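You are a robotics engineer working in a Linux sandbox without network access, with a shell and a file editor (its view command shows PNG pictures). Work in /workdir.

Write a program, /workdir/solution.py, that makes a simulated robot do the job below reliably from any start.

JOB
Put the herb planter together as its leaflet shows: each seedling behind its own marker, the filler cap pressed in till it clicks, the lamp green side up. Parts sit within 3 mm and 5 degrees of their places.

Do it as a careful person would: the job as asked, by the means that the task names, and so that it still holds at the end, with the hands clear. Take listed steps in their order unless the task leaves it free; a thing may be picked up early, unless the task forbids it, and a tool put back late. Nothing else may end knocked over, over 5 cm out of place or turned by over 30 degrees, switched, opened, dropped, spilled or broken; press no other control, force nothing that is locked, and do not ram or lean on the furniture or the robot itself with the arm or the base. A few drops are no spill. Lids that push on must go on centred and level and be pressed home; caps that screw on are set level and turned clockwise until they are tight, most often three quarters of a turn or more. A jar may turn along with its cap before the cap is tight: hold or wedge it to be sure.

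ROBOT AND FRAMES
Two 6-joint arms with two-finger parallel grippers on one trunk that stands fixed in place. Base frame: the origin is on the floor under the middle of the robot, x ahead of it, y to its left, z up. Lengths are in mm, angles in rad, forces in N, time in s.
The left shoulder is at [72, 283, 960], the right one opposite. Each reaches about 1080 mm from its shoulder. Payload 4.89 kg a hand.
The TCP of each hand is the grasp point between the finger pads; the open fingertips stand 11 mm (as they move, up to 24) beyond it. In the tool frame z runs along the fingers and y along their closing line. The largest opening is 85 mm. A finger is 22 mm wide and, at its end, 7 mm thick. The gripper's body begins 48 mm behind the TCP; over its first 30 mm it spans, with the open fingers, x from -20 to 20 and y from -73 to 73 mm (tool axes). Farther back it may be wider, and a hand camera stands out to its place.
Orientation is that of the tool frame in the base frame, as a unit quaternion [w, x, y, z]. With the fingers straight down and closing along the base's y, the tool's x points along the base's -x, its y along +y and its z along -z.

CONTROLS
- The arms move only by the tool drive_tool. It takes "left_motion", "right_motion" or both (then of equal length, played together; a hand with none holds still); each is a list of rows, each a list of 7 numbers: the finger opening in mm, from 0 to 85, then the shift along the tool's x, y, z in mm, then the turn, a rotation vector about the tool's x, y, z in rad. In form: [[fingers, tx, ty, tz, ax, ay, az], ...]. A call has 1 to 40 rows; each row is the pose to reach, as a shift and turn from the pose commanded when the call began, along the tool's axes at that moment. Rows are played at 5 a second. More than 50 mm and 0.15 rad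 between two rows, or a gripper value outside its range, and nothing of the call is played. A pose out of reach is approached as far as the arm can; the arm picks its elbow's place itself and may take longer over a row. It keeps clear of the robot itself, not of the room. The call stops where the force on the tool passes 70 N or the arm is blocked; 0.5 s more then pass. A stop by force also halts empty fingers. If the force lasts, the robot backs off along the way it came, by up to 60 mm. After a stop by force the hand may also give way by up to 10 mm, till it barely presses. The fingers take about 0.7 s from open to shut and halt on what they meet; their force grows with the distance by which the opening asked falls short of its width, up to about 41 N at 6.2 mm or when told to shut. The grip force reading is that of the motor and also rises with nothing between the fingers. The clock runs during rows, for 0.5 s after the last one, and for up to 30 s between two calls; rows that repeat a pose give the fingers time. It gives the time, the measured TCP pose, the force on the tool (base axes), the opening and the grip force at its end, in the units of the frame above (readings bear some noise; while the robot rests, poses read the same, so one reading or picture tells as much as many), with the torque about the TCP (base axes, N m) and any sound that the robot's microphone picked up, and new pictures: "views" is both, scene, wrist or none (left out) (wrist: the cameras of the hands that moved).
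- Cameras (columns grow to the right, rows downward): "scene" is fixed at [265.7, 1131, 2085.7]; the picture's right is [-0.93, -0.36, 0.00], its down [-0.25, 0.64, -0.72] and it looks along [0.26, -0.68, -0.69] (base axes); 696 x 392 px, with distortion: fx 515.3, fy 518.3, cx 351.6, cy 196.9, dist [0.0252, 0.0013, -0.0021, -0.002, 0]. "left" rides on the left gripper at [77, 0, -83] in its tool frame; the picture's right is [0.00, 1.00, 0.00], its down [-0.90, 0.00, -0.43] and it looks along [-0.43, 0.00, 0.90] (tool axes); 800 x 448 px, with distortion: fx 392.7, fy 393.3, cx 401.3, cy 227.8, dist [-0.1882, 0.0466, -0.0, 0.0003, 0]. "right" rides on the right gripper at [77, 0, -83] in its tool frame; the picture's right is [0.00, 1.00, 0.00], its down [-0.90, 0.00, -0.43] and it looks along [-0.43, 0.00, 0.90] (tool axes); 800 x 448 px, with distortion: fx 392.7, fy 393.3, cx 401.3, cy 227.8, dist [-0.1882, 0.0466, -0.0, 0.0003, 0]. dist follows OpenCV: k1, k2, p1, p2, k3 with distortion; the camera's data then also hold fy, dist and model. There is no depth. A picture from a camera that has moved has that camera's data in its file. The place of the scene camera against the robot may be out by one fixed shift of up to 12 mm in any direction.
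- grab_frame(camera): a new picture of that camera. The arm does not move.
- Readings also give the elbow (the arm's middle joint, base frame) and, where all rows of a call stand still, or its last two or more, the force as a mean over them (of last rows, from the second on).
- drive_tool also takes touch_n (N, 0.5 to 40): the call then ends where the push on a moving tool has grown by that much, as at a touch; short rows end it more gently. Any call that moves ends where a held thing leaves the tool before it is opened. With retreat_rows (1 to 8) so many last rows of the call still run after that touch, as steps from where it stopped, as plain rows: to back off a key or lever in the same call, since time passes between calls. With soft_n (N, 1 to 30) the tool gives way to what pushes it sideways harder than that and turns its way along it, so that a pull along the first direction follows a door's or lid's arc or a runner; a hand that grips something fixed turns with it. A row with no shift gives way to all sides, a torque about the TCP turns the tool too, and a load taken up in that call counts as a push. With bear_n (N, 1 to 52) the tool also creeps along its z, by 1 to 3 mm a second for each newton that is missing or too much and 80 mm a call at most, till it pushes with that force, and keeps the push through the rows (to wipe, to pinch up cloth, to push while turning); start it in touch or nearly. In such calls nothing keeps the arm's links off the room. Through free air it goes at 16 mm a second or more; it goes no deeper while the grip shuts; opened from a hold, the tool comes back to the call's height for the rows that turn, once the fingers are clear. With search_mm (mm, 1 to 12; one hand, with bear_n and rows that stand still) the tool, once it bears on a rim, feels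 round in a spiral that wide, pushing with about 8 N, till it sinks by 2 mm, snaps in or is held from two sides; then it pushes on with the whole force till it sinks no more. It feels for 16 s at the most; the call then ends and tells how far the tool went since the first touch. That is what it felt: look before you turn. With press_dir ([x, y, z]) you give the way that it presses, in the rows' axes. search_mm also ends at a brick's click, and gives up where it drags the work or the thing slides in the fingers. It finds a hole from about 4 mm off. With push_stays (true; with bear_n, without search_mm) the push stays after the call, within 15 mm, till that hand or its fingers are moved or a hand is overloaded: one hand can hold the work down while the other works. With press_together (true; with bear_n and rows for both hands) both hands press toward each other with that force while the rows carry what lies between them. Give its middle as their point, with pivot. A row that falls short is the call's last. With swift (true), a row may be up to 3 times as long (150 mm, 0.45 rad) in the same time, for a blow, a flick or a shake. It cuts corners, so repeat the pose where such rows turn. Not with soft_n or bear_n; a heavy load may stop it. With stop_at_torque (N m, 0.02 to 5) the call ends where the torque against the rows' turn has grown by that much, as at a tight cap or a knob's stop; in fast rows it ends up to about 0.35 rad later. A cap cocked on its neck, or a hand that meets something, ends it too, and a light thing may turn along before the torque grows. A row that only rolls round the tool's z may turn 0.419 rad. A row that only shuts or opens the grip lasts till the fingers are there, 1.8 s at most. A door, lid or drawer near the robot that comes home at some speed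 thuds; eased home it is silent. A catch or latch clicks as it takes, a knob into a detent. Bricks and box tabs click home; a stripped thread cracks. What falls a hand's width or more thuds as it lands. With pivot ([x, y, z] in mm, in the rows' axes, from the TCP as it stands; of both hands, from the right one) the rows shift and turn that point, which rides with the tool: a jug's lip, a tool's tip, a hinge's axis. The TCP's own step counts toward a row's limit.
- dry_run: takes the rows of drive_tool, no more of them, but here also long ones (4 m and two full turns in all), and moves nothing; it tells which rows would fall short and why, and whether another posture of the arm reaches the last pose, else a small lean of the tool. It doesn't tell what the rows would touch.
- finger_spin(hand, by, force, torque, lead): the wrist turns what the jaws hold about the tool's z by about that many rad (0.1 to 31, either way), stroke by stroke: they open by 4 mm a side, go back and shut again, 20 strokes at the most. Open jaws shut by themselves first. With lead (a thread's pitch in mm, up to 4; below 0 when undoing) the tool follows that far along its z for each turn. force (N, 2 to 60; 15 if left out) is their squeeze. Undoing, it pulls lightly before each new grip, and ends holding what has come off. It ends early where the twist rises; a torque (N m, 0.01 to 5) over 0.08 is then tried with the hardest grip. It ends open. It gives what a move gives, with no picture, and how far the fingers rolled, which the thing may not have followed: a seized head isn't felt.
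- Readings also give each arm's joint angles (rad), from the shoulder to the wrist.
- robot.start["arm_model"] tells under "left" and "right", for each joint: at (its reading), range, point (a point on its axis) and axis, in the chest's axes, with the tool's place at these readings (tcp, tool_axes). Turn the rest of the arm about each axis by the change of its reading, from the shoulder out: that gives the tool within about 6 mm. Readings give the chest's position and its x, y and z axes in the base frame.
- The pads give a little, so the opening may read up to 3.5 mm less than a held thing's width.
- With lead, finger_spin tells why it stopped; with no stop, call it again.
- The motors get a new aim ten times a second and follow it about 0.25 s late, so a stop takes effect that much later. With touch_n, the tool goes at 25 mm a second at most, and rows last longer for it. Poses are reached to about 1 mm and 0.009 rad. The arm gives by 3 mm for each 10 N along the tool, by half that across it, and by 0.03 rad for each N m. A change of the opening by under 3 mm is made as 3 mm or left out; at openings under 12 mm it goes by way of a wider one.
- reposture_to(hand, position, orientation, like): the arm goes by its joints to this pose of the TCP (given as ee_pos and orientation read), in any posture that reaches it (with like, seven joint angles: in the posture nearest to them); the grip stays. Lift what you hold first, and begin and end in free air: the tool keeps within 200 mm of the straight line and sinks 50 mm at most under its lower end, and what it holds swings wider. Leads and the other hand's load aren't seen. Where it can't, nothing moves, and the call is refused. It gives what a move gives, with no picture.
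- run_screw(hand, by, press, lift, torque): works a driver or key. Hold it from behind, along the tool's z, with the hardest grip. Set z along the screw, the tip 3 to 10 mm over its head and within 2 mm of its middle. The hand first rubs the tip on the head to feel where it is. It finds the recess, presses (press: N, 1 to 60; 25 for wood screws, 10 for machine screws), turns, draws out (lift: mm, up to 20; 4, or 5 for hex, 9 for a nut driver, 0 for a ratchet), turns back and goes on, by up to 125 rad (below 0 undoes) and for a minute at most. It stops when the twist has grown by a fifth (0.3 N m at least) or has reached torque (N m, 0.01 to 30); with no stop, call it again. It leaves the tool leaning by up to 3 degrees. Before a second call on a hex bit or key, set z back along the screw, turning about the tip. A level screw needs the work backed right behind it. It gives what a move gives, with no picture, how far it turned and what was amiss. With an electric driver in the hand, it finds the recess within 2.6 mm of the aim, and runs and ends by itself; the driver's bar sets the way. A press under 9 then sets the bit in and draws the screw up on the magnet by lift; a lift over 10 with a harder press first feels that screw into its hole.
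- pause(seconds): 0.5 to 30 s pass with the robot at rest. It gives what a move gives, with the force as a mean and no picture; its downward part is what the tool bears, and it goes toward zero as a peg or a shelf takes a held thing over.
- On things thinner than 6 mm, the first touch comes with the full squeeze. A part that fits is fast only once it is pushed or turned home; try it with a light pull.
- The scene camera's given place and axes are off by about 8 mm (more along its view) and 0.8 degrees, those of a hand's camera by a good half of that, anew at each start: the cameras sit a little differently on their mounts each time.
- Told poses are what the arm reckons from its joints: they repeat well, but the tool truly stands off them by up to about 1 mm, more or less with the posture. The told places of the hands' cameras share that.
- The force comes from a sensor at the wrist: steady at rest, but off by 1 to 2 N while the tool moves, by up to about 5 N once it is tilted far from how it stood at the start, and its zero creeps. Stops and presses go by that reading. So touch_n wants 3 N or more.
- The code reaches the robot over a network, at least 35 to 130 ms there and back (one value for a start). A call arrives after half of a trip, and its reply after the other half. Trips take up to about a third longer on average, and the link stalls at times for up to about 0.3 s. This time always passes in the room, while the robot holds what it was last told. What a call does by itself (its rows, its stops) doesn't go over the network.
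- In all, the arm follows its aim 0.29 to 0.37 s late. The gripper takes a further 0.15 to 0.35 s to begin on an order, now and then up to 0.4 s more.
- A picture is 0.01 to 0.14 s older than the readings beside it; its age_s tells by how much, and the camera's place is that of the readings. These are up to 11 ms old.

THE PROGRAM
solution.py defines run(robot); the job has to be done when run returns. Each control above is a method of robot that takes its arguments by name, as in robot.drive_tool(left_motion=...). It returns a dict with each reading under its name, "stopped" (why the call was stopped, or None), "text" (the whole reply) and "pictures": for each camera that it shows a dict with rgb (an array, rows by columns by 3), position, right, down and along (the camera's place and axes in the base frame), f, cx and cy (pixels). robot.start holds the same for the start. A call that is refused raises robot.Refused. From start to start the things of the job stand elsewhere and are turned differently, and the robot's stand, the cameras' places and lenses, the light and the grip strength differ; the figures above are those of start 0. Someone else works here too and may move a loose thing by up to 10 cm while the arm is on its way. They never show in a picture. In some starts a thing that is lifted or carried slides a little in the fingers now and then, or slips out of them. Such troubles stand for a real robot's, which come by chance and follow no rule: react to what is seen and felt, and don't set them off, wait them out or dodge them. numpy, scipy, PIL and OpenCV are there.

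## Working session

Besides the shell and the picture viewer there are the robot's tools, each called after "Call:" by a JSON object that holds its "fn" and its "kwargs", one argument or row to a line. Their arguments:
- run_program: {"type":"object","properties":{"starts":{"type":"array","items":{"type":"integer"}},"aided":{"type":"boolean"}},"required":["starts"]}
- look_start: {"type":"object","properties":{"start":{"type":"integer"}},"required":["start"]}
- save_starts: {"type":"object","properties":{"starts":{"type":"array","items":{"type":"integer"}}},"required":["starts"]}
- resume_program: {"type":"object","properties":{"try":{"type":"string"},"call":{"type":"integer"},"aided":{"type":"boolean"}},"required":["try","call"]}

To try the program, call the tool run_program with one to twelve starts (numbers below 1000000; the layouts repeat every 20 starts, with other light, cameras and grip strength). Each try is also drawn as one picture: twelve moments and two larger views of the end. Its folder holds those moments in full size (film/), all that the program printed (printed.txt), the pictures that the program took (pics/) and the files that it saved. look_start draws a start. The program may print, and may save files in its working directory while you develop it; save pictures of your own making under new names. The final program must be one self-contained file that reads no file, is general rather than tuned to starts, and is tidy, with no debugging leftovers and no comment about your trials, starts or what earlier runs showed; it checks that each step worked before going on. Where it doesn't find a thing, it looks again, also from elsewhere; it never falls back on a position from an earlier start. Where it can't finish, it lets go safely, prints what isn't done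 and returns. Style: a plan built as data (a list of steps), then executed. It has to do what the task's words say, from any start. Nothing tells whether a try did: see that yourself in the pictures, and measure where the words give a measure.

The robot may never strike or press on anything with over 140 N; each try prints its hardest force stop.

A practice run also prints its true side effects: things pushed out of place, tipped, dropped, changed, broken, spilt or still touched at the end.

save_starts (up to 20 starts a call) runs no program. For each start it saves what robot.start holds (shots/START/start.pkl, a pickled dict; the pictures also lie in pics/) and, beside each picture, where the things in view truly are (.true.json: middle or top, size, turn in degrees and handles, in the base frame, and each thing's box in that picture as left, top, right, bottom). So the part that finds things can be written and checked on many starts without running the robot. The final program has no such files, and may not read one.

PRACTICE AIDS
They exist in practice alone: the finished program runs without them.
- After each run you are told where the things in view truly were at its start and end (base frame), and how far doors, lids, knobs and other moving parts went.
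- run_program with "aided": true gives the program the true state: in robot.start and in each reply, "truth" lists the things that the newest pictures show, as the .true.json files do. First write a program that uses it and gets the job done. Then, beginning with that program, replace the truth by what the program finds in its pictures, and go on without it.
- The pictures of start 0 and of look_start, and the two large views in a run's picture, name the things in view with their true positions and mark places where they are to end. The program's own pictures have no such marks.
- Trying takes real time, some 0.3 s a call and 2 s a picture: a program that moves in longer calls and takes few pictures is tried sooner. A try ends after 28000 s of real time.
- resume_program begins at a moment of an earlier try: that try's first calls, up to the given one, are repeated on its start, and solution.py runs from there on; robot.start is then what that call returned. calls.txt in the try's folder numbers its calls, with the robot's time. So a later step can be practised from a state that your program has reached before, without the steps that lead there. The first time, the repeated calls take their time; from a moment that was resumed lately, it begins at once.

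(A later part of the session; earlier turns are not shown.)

Call:
{"fn": "run_program", "kwargs": {
  "starts": [0,4,5,7,8,10,11,12,17,18,19,14],
  "aided": true
}}

```text
start 0: the program ran to its end; ended at 42 s after 17 calls; force stops 0; side effects: none; picture: runs/006_start0/film.png
truly, at the start (base frame, mm): planter trough middle [790.0, 0.0, 787.0], turned -90.0 degrees; water-level float middle [820.0, -420.0, 811.0], turned -90.0 degrees; planter deck middle [790.0, -255.0, 772.0], turned 0.0 degrees; net cup middle [675.0, 280.0, 785.0], turned -90.0 degrees; sage seedling middle [675.0, 205.0, 814.0], turned -90.0 degrees; sage marker middle [675.0, 360.0, 785.0], turned -90.0 degrees; net cup middle [750.0, 280.0, 785.0], turned -90.0 degrees; dill seedling middle [750.0, 205.0, 812.0], turned -90.0 degrees; dill marker middle [750.0, 360.0, 785.0], turned -90.0 degrees; net cup middle [940.0, 277.0, 773.0], turned 71.0 degrees; mint seedling middle [825.0, 205.0, 810.0], turned -90.0 degrees; mint marker middle [825.0, 360.0, 785.0], turned -90.0 degrees; lamp post middle [665.0, -420.0, 857.0], turned -90.0 degrees; lamp post middle [735.0, -420.0, 857.0], turned -90.0 degrees; grow lamp middle [790.0, -367.0, 778.0], turned 0.0 degrees; filler cap middle [905.0, -417.0, 767.0], turned 0.0 degrees
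truly, at the end (base frame, mm): planter trough middle [790.0, 0.0, 787.0], turned -90.0 degrees; water-level float middle [820.0, -420.0, 811.0], turned -90.0 degrees; planter deck middle [790.0, -255.0, 772.0], turned 0.0 degrees; net cup middle [675.0, 280.0, 785.0], turned -90.0 degrees; sage seedling middle [675.0, 205.0, 814.0], turned -90.0 degrees; sage marker middle [675.0, 360.0, 785.0], turned -90.0 degrees; net cup middle [750.0, 280.0, 785.0], turned -90.0 degrees; dill seedling middle [750.0, 205.0, 812.0], turned -90.0 degrees; dill marker middle [750.0, 360.0, 785.0], turned -90.0 degrees; net cup middle [940.0, 277.0, 773.0], turned 71.0 degrees; mint seedling middle [825.0, 205.0, 810.0], turned -90.0 degrees; mint marker middle [825.0, 360.0, 785.0], turned -90.0 degrees; lamp post middle [665.0, -420.0, 857.0], turned -90.0 degrees; lamp post middle [735.0, -420.0, 857.0], turned -90.0 degrees; grow lamp middle [790.0, -367.0, 778.0], turned 0.0 degrees; filler cap middle [905.0, -417.0, 767.0], turned 0.0 degrees

start 4: the program ran to its end; ended at 42 s after 17 calls; force stops 0; side effects: none; picture: runs/006_start4/film.png
truly, at the start (base frame, mm): planter trough middle [790.0, -50.0, 787.0], turned -90.0 degrees; water-level float middle [834.0, -470.0, 811.0], turned -90.0 degrees; planter deck middle [803.0, -305.0, 772.0], turned 0.0 degrees; net cup middle [675.0, 230.0, 785.0], turned -90.0 degrees; sage seedling middle [675.0, 155.0, 814.0], turned -90.0 degrees; sage marker middle [675.0, 310.0, 785.0], turned -90.0 degrees; net cup middle [750.0, 230.0, 785.0], turned -90.0 degrees; dill seedling middle [750.0, 155.0, 812.0], turned -90.0 degrees; dill marker middle [750.0, 310.0, 785.0], turned -90.0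 degrees; net cup middle [907.0, 280.0, 773.0], turned 158.0 degrees; mint seedling middle [825.0, 155.0, 810.0], turned -90.0 degrees; mint marker middle [825.0, 310.0, 785.0], turned -90.0 degrees; lamp post middle [679.0, -470.0, 857.0], turned -90.0 degrees; lamp post middle [749.0, -470.0, 857.0], turned -90.0 degrees; grow lamp middle [804.0, -417.0, 778.0], turned 0.0 degrees; filler cap middle [919.0, -466.0, 767.0], turned 0.0 degrees
truly, at the end (base frame, mm): planter trough middle [790.0, -50.0, 787.0], turned -90.0 degrees; water-level float middle [834.0, -470.0, 811.0], turned -90.0 degrees; planter deck middle [803.0, -305.0, 772.0], turned 0.0 degrees; net cup middle [675.0, 230.0, 785.0], turned -90.0 degrees; sage seedling middle [675.0, 155.0, 814.0], turned -90.0 degrees; sage marker middle [675.0, 310.0, 785.0], turned -90.0 degrees; dill seedling middle [750.0, 155.0, 812.0], turned -90.0 degrees; dill marker middle [750.0, 310.0, 785.0], turned -90.0 degrees; net cup middle [907.0, 280.0, 773.0], turned 158.0 degrees; mint seedling middle [825.0, 155.0, 810.0], turned -90.0 degrees; lamp post middle [679.0, -470.0, 857.0], turned -90.0 degrees; lamp post middle [749.0, -470.0, 857.0], turned -90.0 degrees; grow lamp middle [804.0, -417.0, 778.0], turned 0.0 degrees; filler cap middle [919.0, -466.0, 767.0], turned 0.0 degrees; herb planter leaflet middle [1119.0, -29.0, 883.0], turned -94.0 degrees; seedling board middle [760.0, 240.0, 767.0], turned -90.0 degrees

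start 5: the program ran to its end; ended at 43 s after 17 calls; force stops 0; side effects: none; picture: runs/006_start5/film.png
truly, at the start (base frame, mm): planter trough middle [790.0, 150.0, 787.0], turned -90.0 degrees; water-level float middle [820.0, -270.0, 811.0], turned -90.0 degrees; planter deck middle [790.0, -105.0, 772.0], turned 0.0 degrees; net cup middle [673.0, 433.0, 785.0], turned -89.0 degrees; sage seedling middle [674.0, 358.0, 814.0], turned -89.0 degrees; sage marker middle [671.0, 513.0, 785.0], turned -89.0 degrees; net cup middle [748.0, 435.0, 785.0], turned -89.0 degrees; dill seedling middle [749.0, 360.0, 812.0], turned -89.0 degrees; dill marker middle [746.0, 515.0, 785.0], turned -89.0 degrees; net cup middle [963.0, 281.0, 777.0], turned 129.0 degrees; mint seedling middle [824.0, 361.0, 810.0], turned -89.0 degrees; mint marker middle [821.0, 516.0, 785.0], turned -89.0 degrees; lamp post middle [665.0, -270.0, 857.0], turned -90.0 degrees; lamp post middle [735.0, -270.0, 857.0], turned -90.0 degrees; grow lamp middle [790.0, -217.0, 778.0], turned 0.0 degrees; filler cap middle [905.0, -267.0, 767.0], turned 0.0 degrees
truly, at the end (base frame, mm): planter trough middle [790.0, 150.0, 787.0], turned -90.0 degrees; water-level float middle [820.0, -270.0, 811.0], turned -90.0 degrees; planter deck middle [790.0, -105.0, 772.0], turned 0.0 degrees; net cup middle [673.0, 433.0, 785.0], turned -89.0 degrees; sage seedling middle [674.0, 358.0, 814.0], turned -89.0 degrees; sage marker middle [671.0, 513.0, 785.0], turned -89.0 degrees; net cup middle [748.0, 435.0, 785.0], turned -89.0 degrees; dill seedling middle [749.0, 360.0, 812.0], turned -89.0 degrees; dill marker middle [746.0, 515.0, 785.0], turned -89.0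 degrees; net cup middle [963.0, 281.0, 777.0], turned 129.0 degrees; mint seedling middle [824.0, 361.0, 810.0], turned -89.0 degrees; lamp post middle [665.0, -270.0, 857.0], turned -90.0 degrees; lamp post middle [735.0, -270.0, 857.0], turned -90.0 degrees; grow lamp middle [790.0, -217.0, 778.0], turned 0.0 degrees; filler cap middle [905.0, -267.0, 767.0], turned 0.0 degrees; herb planter leaflet middle [1130.0, 150.0, 883.0], turned -90.0 degrees

start 7: the program ran to its end; ended at 43 s after 17 calls; force stops 0; side effects: none; picture: runs/006_start7/film.png
truly, at the start (base frame, mm): planter trough middle [790.0, 50.0, 787.0], turned -90.0 degrees; water-level float middle [820.0, -370.0, 811.0], turned -90.0 degrees; planter deck middle [790.0, -205.0, 772.0], turned 0.0 degrees; net cup middle [675.0, 330.0, 785.0], turned -90.0 degrees; sage seedling middle [675.0, 255.0, 814.0], turned -90.0 degrees; sage marker middle [675.0, 410.0, 785.0], turned -90.0 degrees; net cup middle [750.0, 330.0, 785.0], turned -90.0 degrees; dill seedling middle [750.0, 255.0, 812.0], turned -90.0 degrees; dill marker middle [750.0, 410.0, 785.0], turned -90.0 degrees; net cup middle [872.0, 502.0, 777.0], turned 64.0 degrees; mint seedling middle [825.0, 255.0, 810.0], turned -90.0 degrees; mint marker middle [825.0, 410.0, 785.0], turned -90.0 degrees; lamp post middle [665.0, -370.0, 857.0], turned -90.0 degrees; lamp post middle [735.0, -370.0, 857.0], turned -90.0 degrees; grow lamp middle [790.0, -317.0, 778.0], turned 0.0 degrees; filler cap middle [905.0, -367.0, 767.0], turned 0.0 degrees
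truly, at the end (base frame, mm): planter trough middle [790.0, 50.0, 787.0], turned -90.0 degrees; water-level float middle [820.0, -370.0, 811.0], turned -90.0 degrees; planter deck middle [790.0, -205.0, 772.0], turned 0.0 degrees; net cup middle [675.0, 330.0, 785.0], turned -90.0 degrees; sage seedling middle [675.0, 255.0, 814.0], turned -90.0 degrees; sage marker middle [675.0, 410.0, 785.0], turned -90.0 degrees; net cup middle [750.0, 330.0, 785.0], turned -90.0 degrees; dill seedling middle [750.0, 255.0, 812.0], turned -90.0 degrees; dill marker middle [750.0, 410.0, 785.0], turned -90.0 degrees; net cup middle [872.0, 502.0, 777.0], turned 64.0 degrees; mint seedling middle [825.0, 255.0, 810.0], turned -90.0 degrees; mint marker middle [825.0, 410.0, 785.0], turned -90.0 degrees; lamp post middle [665.0, -370.0, 857.0], turned -90.0 degrees; lamp post middle [735.0, -370.0, 857.0], turned -90.0 degrees; grow lamp middle [790.0, -317.0, 778.0], turned 0.0 degrees; filler cap middle [905.0, -367.0, 767.0], turned 0.0 degrees

start 8: the program ran to its end; ended at 45 s after 17 calls; force stops 0; side effects: none; picture: runs/006_start8/film.png
truly, at the start (base frame, mm): planter trough middle [790.0, 50.0, 787.0], turned -90.0 degrees; water-level float middle [820.0, -370.0, 811.0], turned -90.0 degrees; planter deck middle [790.0, -205.0, 772.0], turned 0.0 degrees; net cup middle [675.0, 330.0, 785.0], turned -90.0 degrees; sage seedling middle [675.0, 255.0, 814.0], turned -90.0 degrees; sage marker middle [675.0, 410.0, 785.0], turned -90.0 degrees; net cup middle [750.0, 330.0, 785.0], turned -90.0 degrees; dill seedling middle [750.0, 255.0, 812.0], turned -90.0 degrees; dill marker middle [750.0, 410.0, 785.0], turned -90.0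 degrees; net cup middle [926.0, 327.0, 773.0], turned 85.0 degrees; mint seedling middle [825.0, 255.0, 810.0], turned -90.0 degrees; mint marker middle [825.0, 410.0, 785.0], turned -90.0 degrees; lamp post middle [665.0, -370.0, 857.0], turned -90.0 degrees; lamp post middle [735.0, -370.0, 857.0], turned -90.0 degrees; grow lamp middle [790.0, -317.0, 778.0], turned 0.0 degrees; filler cap middle [905.0, -367.0, 767.0], turned 0.0 degrees
truly, at the end (base frame, mm): planter trough middle [790.0, 50.0, 787.0], turned -90.0 degrees; water-level float middle [820.0, -370.0, 811.0], turned -90.0 degrees; planter deck middle [790.0, -205.0, 772.0], turned 0.0 degrees; net cup middle [675.0, 330.0, 785.0], turned -90.0 degrees; sage seedling middle [675.0, 255.0, 814.0], turned -90.0 degrees; sage marker middle [675.0, 410.0, 785.0], turned -90.0 degrees; net cup middle [750.0, 330.0, 785.0], turned -90.0 degrees; dill seedling middle [750.0, 255.0, 812.0], turned -90.0 degrees; net cup middle [926.0, 327.0, 773.0], turned 85.0 degrees; mint seedling middle [825.0, 255.0, 810.0], turned -90.0 degrees; lamp post middle [665.0, -370.0, 857.0], turned -90.0 degrees; lamp post middle [735.0, -370.0, 857.0], turned -90.0 degrees; grow lamp middle [790.0, -317.0, 778.0], turned 0.0 degrees; filler cap middle [905.0, -367.0, 767.0], turned 0.0 degrees; herb planter leaflet middle [1106.0, 54.0, 883.0], turned -91.0 degrees; seedling board middle [760.0, 340.0, 767.0], turned -90.0 degrees

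start 10: the program ran to its end; ended at 44 s after 17 calls; force stops 0; side effects: none; picture: runs/006_start10/film.png
truly, at the start (base frame, mm): planter trough middle [790.0, 0.0, 787.0], turned -90.0 degrees; water-level float middle [820.0, -420.0, 811.0], turned -90.0 degrees; planter deck middle [790.0, -255.0, 772.0], turned 0.0 degrees; net cup middle [675.0, 280.0, 785.0], turned -90.0 degrees; sage seedling middle [675.0, 205.0, 814.0], turned -90.0 degrees; sage marker middle [675.0, 360.0, 785.0], turned -90.0 degrees; net cup middle [750.0, 280.0, 785.0], turned -90.0 degrees; dill seedling middle [750.0, 205.0, 812.0], turned -90.0 degrees; dill marker middle [750.0, 360.0, 785.0], turned -90.0 degrees; net cup middle [801.0, 464.0, 777.0], turned -103.0 degrees; mint seedling middle [825.0, 205.0, 810.0], turned -90.0 degrees; mint marker middle [825.0, 360.0, 785.0], turned -90.0 degrees; lamp post middle [665.0, -420.0, 857.0], turned -90.0 degrees; lamp post middle [735.0, -420.0, 857.0], turned -90.0 degrees; grow lamp middle [790.0, -367.0, 778.0], turned 0.0 degrees; filler cap middle [905.0, -417.0, 767.0], turned 0.0 degrees
truly, at the end (base frame, mm): planter trough middle [790.0, 0.0, 787.0], turned -90.0 degrees; water-level float middle [820.0, -420.0, 811.0], turned -90.0 degrees; planter deck middle [790.0, -255.0, 772.0], turned 0.0 degrees; net cup middle [675.0, 280.0, 785.0], turned -90.0 degrees; sage seedling middle [675.0, 205.0, 814.0], turned -90.0 degrees; net cup middle [750.0, 280.0, 785.0], turned -90.0 degrees; dill seedling middle [750.0, 205.0, 812.0], turned -90.0 degrees; dill marker middle [750.0, 360.0, 785.0], turned -90.0 degrees; net cup middle [801.0, 464.0, 777.0], turned -103.0 degrees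; mint seedling middle [825.0, 205.0, 810.0], turned -90.0 degrees; mint marker middle [825.0, 360.0, 785.0], turned -90.0 degrees; lamp post middle [665.0, -420.0, 857.0], turned -90.0 degrees; lamp post middle [735.0, -420.0, 857.0], turned -90.0 degrees; grow lamp middle [790.0, -367.0, 778.0], turned 0.0 degrees; filler cap middle [905.0, -417.0, 767.0], turned 0.0 degrees; herb planter leaflet middle [1112.0, 31.0, 883.0], turned -80.0 degrees

start 11: the program ran to its end; ended at 42 s after 17 calls; force stops 0; side effects: none; picture: runs/006_start11/film.png
truly, at the start (base frame, mm): planter trough middle [790.0, 0.0, 787.0], turned -90.0 degrees; water-level float middle [820.0, -420.0, 811.0], turned -90.0 degrees; planter deck middle [790.0, -255.0, 772.0], turned 0.0 degrees; net cup middle [675.0, 280.0, 785.0], turned -90.0 degrees; sage seedling middle [675.0, 205.0, 814.0], turned -90.0 degrees; sage marker middle [675.0, 360.0, 785.0], turned -90.0 degrees; net cup middle [750.0, 280.0, 785.0], turned -90.0 degrees; dill seedling middle [750.0, 205.0, 812.0], turned -90.0 degrees; dill marker middle [750.0, 360.0, 785.0], turned -90.0 degrees; net cup middle [963.0, 15.0, 777.0], turned 135.0 degrees; mint seedling middle [825.0, 205.0, 810.0], turned -90.0 degrees; mint marker middle [825.0, 360.0, 785.0], turned -90.0 degrees; lamp post middle [665.0, -420.0, 857.0], turned -90.0 degrees; lamp post middle [735.0, -420.0, 857.0], turned -90.0 degrees; grow lamp middle [790.0, -367.0, 778.0], turned 0.0 degrees; filler cap middle [905.0, -417.0, 767.0], turned 0.0 degrees
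truly, at the end (base frame, mm): planter trough middle [790.0, 0.0, 787.0], turned -90.0 degrees; water-level float middle [820.0, -420.0, 811.0], turned -90.0 degrees; planter deck middle [790.0, -255.0, 772.0], turned 0.0 degrees; net cup middle [675.0, 280.0, 785.0], turned -90.0 degrees; sage seedling middle [675.0, 205.0, 814.0], turned -90.0 degrees; net cup middle [750.0, 280.0, 785.0], turned -90.0 degrees; dill seedling middle [750.0, 205.0, 812.0], turned -90.0 degrees; net cup middle [963.0, 15.0, 777.0], turned 135.0 degrees; mint seedling middle [825.0, 205.0, 810.0], turned -90.0 degrees; lamp post middle [665.0, -420.0, 857.0], turned -90.0 degrees; lamp post middle [735.0, -420.0, 857.0], turned -90.0 degrees; grow lamp middle [790.0, -367.0, 778.0], turned 0.0 degrees; filler cap middle [905.0, -417.0, 767.0], turned 0.0 degrees; herb planter leaflet middle [1125.0, 8.0, 883.0], turned -87.0 degrees; seedling board middle [760.0, 290.0, 767.0], turned -90.0 degrees; lamp board middle [790.0, -305.0, 769.0], turned -90.0 degrees

start 12: the program ran to its end; ended at 42 s after 17 calls; force stops 0; side effects: none; picture: runs/006_start12/film.png
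truly, at the start (base frame, mm): planter trough middle [790.0, -50.0, 787.0], turned -90.0 degrees; water-level float middle [820.0, -470.0, 811.0], turned -90.0 degrees; planter deck middle [790.0, -305.0, 772.0], turned 0.0 degrees; net cup middle [675.0, 230.0, 785.0], turned -90.0 degrees; sage seedling middle [675.0, 155.0, 814.0], turned -90.0 degrees; sage marker middle [675.0, 310.0, 785.0], turned -90.0 degrees; net cup middle [750.0, 230.0, 785.0], turned -90.0 degrees; dill seedling middle [750.0, 155.0, 812.0], turned -90.0 degrees; dill marker middle [750.0, 310.0, 785.0], turned -90.0 degrees; net cup middle [773.0, 415.0, 777.0], turned 163.0 degrees; mint seedling middle [825.0, 155.0, 810.0], turned -90.0 degrees; mint marker middle [825.0, 310.0, 785.0], turned -90.0 degrees; lamp post middle [665.0, -470.0, 857.0], turned -90.0 degrees; lamp post middle [735.0, -470.0, 857.0], turned -90.0 degrees; grow lamp middle [790.0, -417.0, 778.0], turned 0.0 degrees; filler cap middle [905.0, -467.0, 767.0], turned 0.0 degrees
truly, at the end (base frame, mm): planter trough middle [790.0, -50.0, 787.0], turned -90.0 degrees; water-level float middle [820.0, -470.0, 811.0], turned -90.0 degrees; planter deck middle [790.0, -305.0, 772.0], turned 0.0 degrees; net cup middle [675.0, 230.0, 785.0], turned -90.0 degrees; sage seedling middle [675.0, 155.0, 814.0], turned -90.0 degrees; sage marker middle [675.0, 310.0, 785.0], turned -90.0 degrees; net cup middle [750.0, 230.0, 785.0], turned -90.0 degrees; dill seedling middle [750.0, 155.0, 812.0], turned -90.0 degrees; dill marker middle [750.0, 310.0, 785.0], turned -90.0 degrees; net cup middle [773.0, 415.0, 777.0], turned 163.0 degrees; mint seedling middle [825.0, 155.0, 810.0], turned -90.0 degrees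; mint marker middle [825.0, 310.0, 785.0], turned -90.0 degrees; lamp post middle [665.0, -470.0, 857.0], turned -90.0 degrees; lamp post middle [735.0, -470.0, 857.0], turned -90.0 degrees; grow lamp middle [790.0, -417.0, 778.0], turned 0.0 degrees; filler cap middle [905.0, -467.0, 767.0], turned 0.0 degrees

start 17: the program ran to its end; ended at 44 s after 17 calls; force stops 0; side effects: none; picture: runs/006_start17/film.png
truly, at the start (base frame, mm): planter trough middle [790.0, 100.0, 787.0], turned -90.0 degrees; water-level float middle [820.0, -320.0, 811.0], turned -90.0 degrees; planter deck middle [790.0, -155.0, 772.0], turned 0.0 degrees; net cup middle [675.0, 380.0, 785.0], turned -90.0 degrees; sage seedling middle [675.0, 305.0, 814.0], turned -90.0 degrees; sage marker middle [675.0, 460.0, 785.0], turned -90.0 degrees; net cup middle [750.0, 380.0, 785.0], turned -90.0 degrees; dill seedling middle [750.0, 305.0, 812.0], turned -90.0 degrees; dill marker middle [750.0, 460.0, 785.0], turned -90.0 degrees; net cup middle [870.0, 370.0, 785.0], turned 82.0 degrees; mint seedling middle [825.0, 305.0, 810.0], turned -90.0 degrees; mint marker middle [825.0, 460.0, 785.0], turned -90.0 degrees; lamp post middle [665.0, -320.0, 857.0], turned -90.0 degrees; lamp post middle [735.0, -320.0, 857.0], turned -90.0 degrees; grow lamp middle [790.0, -267.0, 778.0], turned 0.0 degrees; filler cap middle [905.0, -317.0, 767.0], turned 0.0 degrees
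truly, at the end (base frame, mm): planter trough middle [790.0, 100.0, 787.0], turned -90.0 degrees; water-level float middle [820.0, -320.0, 811.0], turned -90.0 degrees; planter deck middle [790.0, -155.0, 772.0], turned 0.0 degrees; net cup middle [675.0, 380.0, 785.0], turned -90.0 degrees; sage seedling middle [675.0, 305.0, 814.0], turned -90.0 degrees; sage marker middle [675.0, 460.0, 785.0], turned -90.0 degrees; net cup middle [750.0, 380.0, 785.0], turned -90.0 degrees; dill seedling middle [750.0, 305.0, 812.0], turned -90.0 degrees; dill marker middle [750.0, 460.0, 785.0], turned -90.0 degrees; net cup middle [870.0, 370.0, 785.0], turned 82.0 degrees; mint seedling middle [825.0, 305.0, 810.0], turned -90.0 degrees; mint marker middle [825.0, 460.0, 785.0], turned -90.0 degrees; lamp post middle [665.0, -320.0, 857.0], turned -90.0 degrees; lamp post middle [735.0, -320.0, 857.0], turned -90.0 degrees; grow lamp middle [790.0, -267.0, 778.0], turned 0.0 degrees; filler cap middle [905.0, -317.0, 767.0], turned 0.0 degrees

start 18: the program ran to its end; ended at 44 s after 17 calls; force stops 0; side effects: none; picture: runs/006_start18/film.png
truly, at the start (base frame, mm): planter trough middle [790.0, -50.0, 787.0], turned -90.0 degrees; water-level float middle [820.0, -470.0, 811.0], turned -90.0 degrees; planter deck middle [790.0, -305.0, 772.0], turned 0.0 degrees; net cup middle [673.0, 234.0, 785.0], turned -92.0 degrees; sage seedling middle [671.0, 159.0, 814.0], turned -92.0 degrees; sage marker middle [676.0, 314.0, 785.0], turned -92.0 degrees; net cup middle [748.0, 232.0, 785.0], turned -92.0 degrees; dill seedling middle [746.0, 157.0, 812.0], turned -92.0 degrees; dill marker middle [751.0, 312.0, 785.0], turned -92.0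 degrees; net cup middle [975.0, -28.0, 777.0], turned 152.0 degrees; mint seedling middle [821.0, 155.0, 810.0], turned -92.0 degrees; mint marker middle [826.0, 310.0, 785.0], turned -92.0 degrees; lamp post middle [665.0, -470.0, 857.0], turned -90.0 degrees; lamp post middle [735.0, -470.0, 857.0], turned -90.0 degrees; grow lamp middle [790.0, -417.0, 778.0], turned 0.0 degrees; filler cap middle [905.0, -467.0, 767.0], turned 0.0 degrees
truly, at the end (base frame, mm): planter trough middle [790.0, -50.0, 787.0], turned -90.0 degrees; water-level float middle [820.0, -470.0, 811.0], turned -90.0 degrees; planter deck middle [790.0, -305.0, 772.0], turned 0.0 degrees; net cup middle [673.0, 234.0, 785.0], turned -92.0 degrees; sage seedling middle [671.0, 159.0, 814.0], turned -92.0 degrees; sage marker middle [676.0, 314.0, 785.0], turned -92.0 degrees; net cup middle [748.0, 232.0, 785.0], turned -92.0 degrees; dill seedling middle [746.0, 157.0, 812.0], turned -92.0 degrees; dill marker middle [751.0, 312.0, 785.0], turned -92.0 degrees; net cup middle [975.0, -28.0, 777.0], turned 152.0 degrees; mint seedling middle [821.0, 155.0, 810.0], turned -92.0 degrees; mint marker middle [826.0, 310.0, 785.0], turned -92.0 degrees; lamp post middle [665.0, -470.0, 857.0], turned -90.0 degrees; lamp post middle [735.0, -470.0, 857.0], turned -90.0 degrees; grow lamp middle [790.0, -417.0, 778.0], turned 0.0 degrees; filler cap middle [905.0, -467.0, 767.0], turned 0.0 degrees

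start 19: the program ran to its end; ended at 43 s after 17 calls; force stops 0; side effects: none; picture: runs/006_start19/film.png
truly, at the start (base frame, mm): planter trough middle [790.0, 50.0, 787.0], turned -90.0 degrees; water-level float middle [820.0, -370.0, 811.0], turned -90.0 degrees; planter deck middle [790.0, -205.0, 772.0], turned 0.0 degrees; net cup middle [663.0, 329.0, 785.0], turned -86.0 degrees; sage seedling middle [668.0, 254.0, 814.0], turned -86.0 degrees; sage marker middle [658.0, 409.0, 785.0], turned -86.0 degrees; net cup middle [738.0, 334.0, 785.0], turned -86.0 degrees; dill seedling middle [743.0, 259.0, 812.0], turned -86.0 degrees; dill marker middle [733.0, 413.0, 785.0], turned -86.0 degrees; net cup middle [813.0, 338.0, 785.0], turned -86.0 degrees; mint seedling middle [818.0, 263.0, 810.0], turned -86.0 degrees; mint marker middle [808.0, 418.0, 785.0], turned -86.0 degrees; lamp post middle [665.0, -370.0, 857.0], turned -90.0 degrees; lamp post middle [735.0, -370.0, 857.0], turned -90.0 degrees; grow lamp middle [790.0, -317.0, 778.0], turned 0.0 degrees; filler cap middle [905.0, -367.0, 767.0], turned 0.0 degrees
truly, at the end (base frame, mm): planter trough middle [790.0, 50.0, 787.0], turned -90.0 degrees; water-level float middle [820.0, -370.0, 811.0], turned -90.0 degrees; planter deck middle [790.0, -205.0, 772.0], turned 0.0 degrees; net cup middle [663.0, 329.0, 785.0], turned -86.0 degrees; sage seedling middle [668.0, 254.0, 814.0], turned -86.0 degrees; sage marker middle [658.0, 409.0, 785.0], turned -86.0 degrees; net cup middle [738.0, 334.0, 785.0], turned -86.0 degrees; dill seedling middle [743.0, 259.0, 812.0], turned -86.0 degrees; dill marker middle [733.0, 413.0, 785.0], turned -86.0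 degrees; net cup middle [813.0, 338.0, 785.0], turned -86.0 degrees; mint seedling middle [818.0, 263.0, 810.0], turned -86.0 degrees; mint marker middle [808.0, 418.0, 785.0], turned -86.0 degrees; lamp post middle [665.0, -370.0, 857.0], turned -90.0 degrees; lamp post middle [735.0, -370.0, 857.0], turned -90.0 degrees; grow lamp middle [790.0, -317.0, 778.0], turned 0.0 degrees; filler cap middle [905.0, -367.0, 767.0], turned 0.0 degrees

start 14: the program ran to its end; ended at 44 s after 17 calls; force stops 0; side effects: none; picture: runs/006_start14/film.png
truly, at the start (base frame, mm): planter trough middle [790.0, 100.0, 787.0], turned -90.0 degrees; water-level float middle [820.0, -320.0, 811.0], turned -90.0 degrees; planter deck middle [790.0, -155.0, 772.0], turned 0.0 degrees; net cup middle [675.0, 380.0, 785.0], turned -90.0 degrees; sage seedling middle [675.0, 305.0, 814.0], turned -90.0 degrees; sage marker middle [675.0, 460.0, 785.0], turned -90.0 degrees; net cup middle [750.0, 380.0, 785.0], turned -90.0 degrees; dill seedling middle [750.0, 305.0, 812.0], turned -90.0 degrees; dill marker middle [750.0, 460.0, 785.0], turned -90.0 degrees; net cup middle [999.0, 474.0, 777.0], turned 74.0 degrees; mint seedling middle [825.0, 305.0, 810.0], turned -90.0 degrees; mint marker middle [825.0, 460.0, 785.0], turned -90.0 degrees; lamp post middle [665.0, -320.0, 857.0], turned -90.0 degrees; lamp post middle [735.0, -320.0, 857.0], turned -90.0 degrees; grow lamp middle [790.0, -267.0, 778.0], turned 0.0 degrees; filler cap middle [905.0, -317.0, 767.0], turned 0.0 degrees
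truly, at the end (base frame, mm): planter trough middle [790.0, 100.0, 787.0], turned -90.0 degrees; water-level float middle [820.0, -320.0, 811.0], turned -90.0 degrees; planter deck middle [790.0, -155.0, 772.0], turned 0.0 degrees; net cup middle [675.0, 380.0, 785.0], turned -90.0 degrees; sage seedling middle [675.0, 305.0, 814.0], turned -90.0 degrees; sage marker middle [675.0, 460.0, 785.0], turned -90.0 degrees; net cup middle [750.0, 380.0, 785.0], turned -90.0 degrees; dill seedling middle [750.0, 305.0, 812.0], turned -90.0 degrees; dill marker middle [750.0, 460.0, 785.0], turned -90.0 degrees; net cup middle [999.0, 474.0, 777.0], turned 74.0 degrees; mint seedling middle [825.0, 305.0, 810.0], turned -90.0 degrees; mint marker middle [825.0, 460.0, 785.0], turned -90.0 degrees; lamp post middle [665.0, -320.0, 857.0], turned -90.0 degrees; lamp post middle [735.0, -320.0, 857.0], turned -90.0 degrees; grow lamp middle [790.0, -267.0, 778.0], turned 0.0 degrees; filler cap middle [905.0, -317.0, 767.0], turned 0.0 degrees
```

```bash
cd /workdir; ls; ls src dev runs; wc -l src/*; cat src/a_geometry.py
```

```text
dev
pics
runs
shots
solution.py
src
start0
v
dev:
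base.py
e1.py
e2.py
e2b.py
e3.py
e4.py
e5.py
e6.py
e7.py
e8.py
fit0.py

runs:
002_start2
003_start2
004_start3
005_start3
006_start0
006_start10
006_start11
006_start12
006_start14
006_start17
006_start18
006_start19
006_start4
006_start5
006_start7
006_start8

src:
a_geometry.py
b_shapes.py
c_vision.py
  114 src/a_geometry.py
  287 src/b_shapes.py
  235 src/c_vision.py
  636 total
"""Puts the herb planter together as its leaflet shows.

Parts are found by fitting edge models to the hand cameras' pictures, grips and
routes are chosen against a model of the hand and the table top, and each step
of PLAN is looked at before the next one begins. Lengths are in mm, forces in N,
angles in degrees unless a name says otherwise; poses are 4 x 4 matrices.
"""
from collections import namedtuple
from functools import lru_cache

import cv2
import numpy as np
from scipy.spatial.transform import Rotation

# ---------------------------------------------------------------- geometry

X, Y, Z = np.eye(3)


class Trouble(Exception):
    """A step did not go as planned."""


def pose(axes=np.eye(3), at=(0, 0, 0)):
    made = np.eye(4)
    made[:3, :3], made[:3, 3] = axes, at
    return made


def shift(x=0.0, y=0.0, z=0.0):
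    return pose(at=(x, y, z))


def twist(radians):
    """The pose that turns by a rotation vector."""
    return pose(cv2.Rodrigues(np.asarray(radians, float))[0])


def turn(axis, degrees):
    return twist(axis * np.radians(degrees))


def inverse(frame):
    return pose(frame[:3, :3].T, -frame[:3, 3] @ frame[:3, :3])


def carry(frame, points):
    return np.asarray(points) @ frame[:3, :3].T + frame[:3, 3]


def unit(vectors):
    return vectors / (np.linalg.norm(vectors, axis=-1, keepdims=True) + 1e-12)


def dot(a, b):
    return np.sum(a * b, axis=-1)


def rotvec(frame):
    return Rotation.from_matrix(frame[:3, :3]).as_rotvec()


def angle(a, b):
    return np.degrees(np.arccos(np.clip(unit(a) @ unit(b), -1, 1)))


def apart(a, b):
    return np.linalg.norm(a[:3, 3] - b[:3, 3])


def turned(a, b):
    return np.degrees(np.linalg.norm(rotvec(inverse(a) @ b)))


def about(point, rotation):
    """The motion that turns about a point."""
    return shift(*point) @ rotation @ shift(*-np.asarray(point))


def swing(a, b):
    """The shortest turn from one direction to another."""
    axis = np.cross(a, b)
    return turn(unit(axis) if np.linalg.norm(axis) > 1e-9 else X, angle(a, b))


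def circle(x, y, radius, count):
    """Points of a circle with their outward normals."""
    around = (np.arange(count) + 0.5) * 2 * np.pi / count
    normals = np.c_[np.cos(around), np.sin(around), np.zeros(count)]
    return np.array([x, y, 0]) + radius * normals, normals


def oblong(x, y, length, width, corner, step):
    """Points of a rectangle's straight sides with their outward normals."""
    points, normals = [], []
    for normal, out, run in ((X, length, width), (-X, length, width),
                             (Y, width, length), (-Y, width, length)):
        half = run / 2 - corner
        for along in np.linspace(-half, half, max(1, int(2 * half / step)) + 2)[1:-1]:
            points.append([x, y, 0] + normal * out / 2 + np.cross(Z, normal) * along)
            normals.append(normal)
    return np.array(points), np.array(normals)


def hole(outline):
    return outline[0], -outline[1]


def box_points(low, high, step):
    """Points on the faces of a box."""
    counts = [int(np.ceil((b - a) / step)) + 1 for a, b in zip(low, high)]
    grid = np.stack(np.meshgrid(*map(np.linspace, low, high, counts)), -1).reshape(-1, 3)
    return grid[(np.isclose(grid, low) | np.isclose(grid, high)).any(axis=1)]
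```

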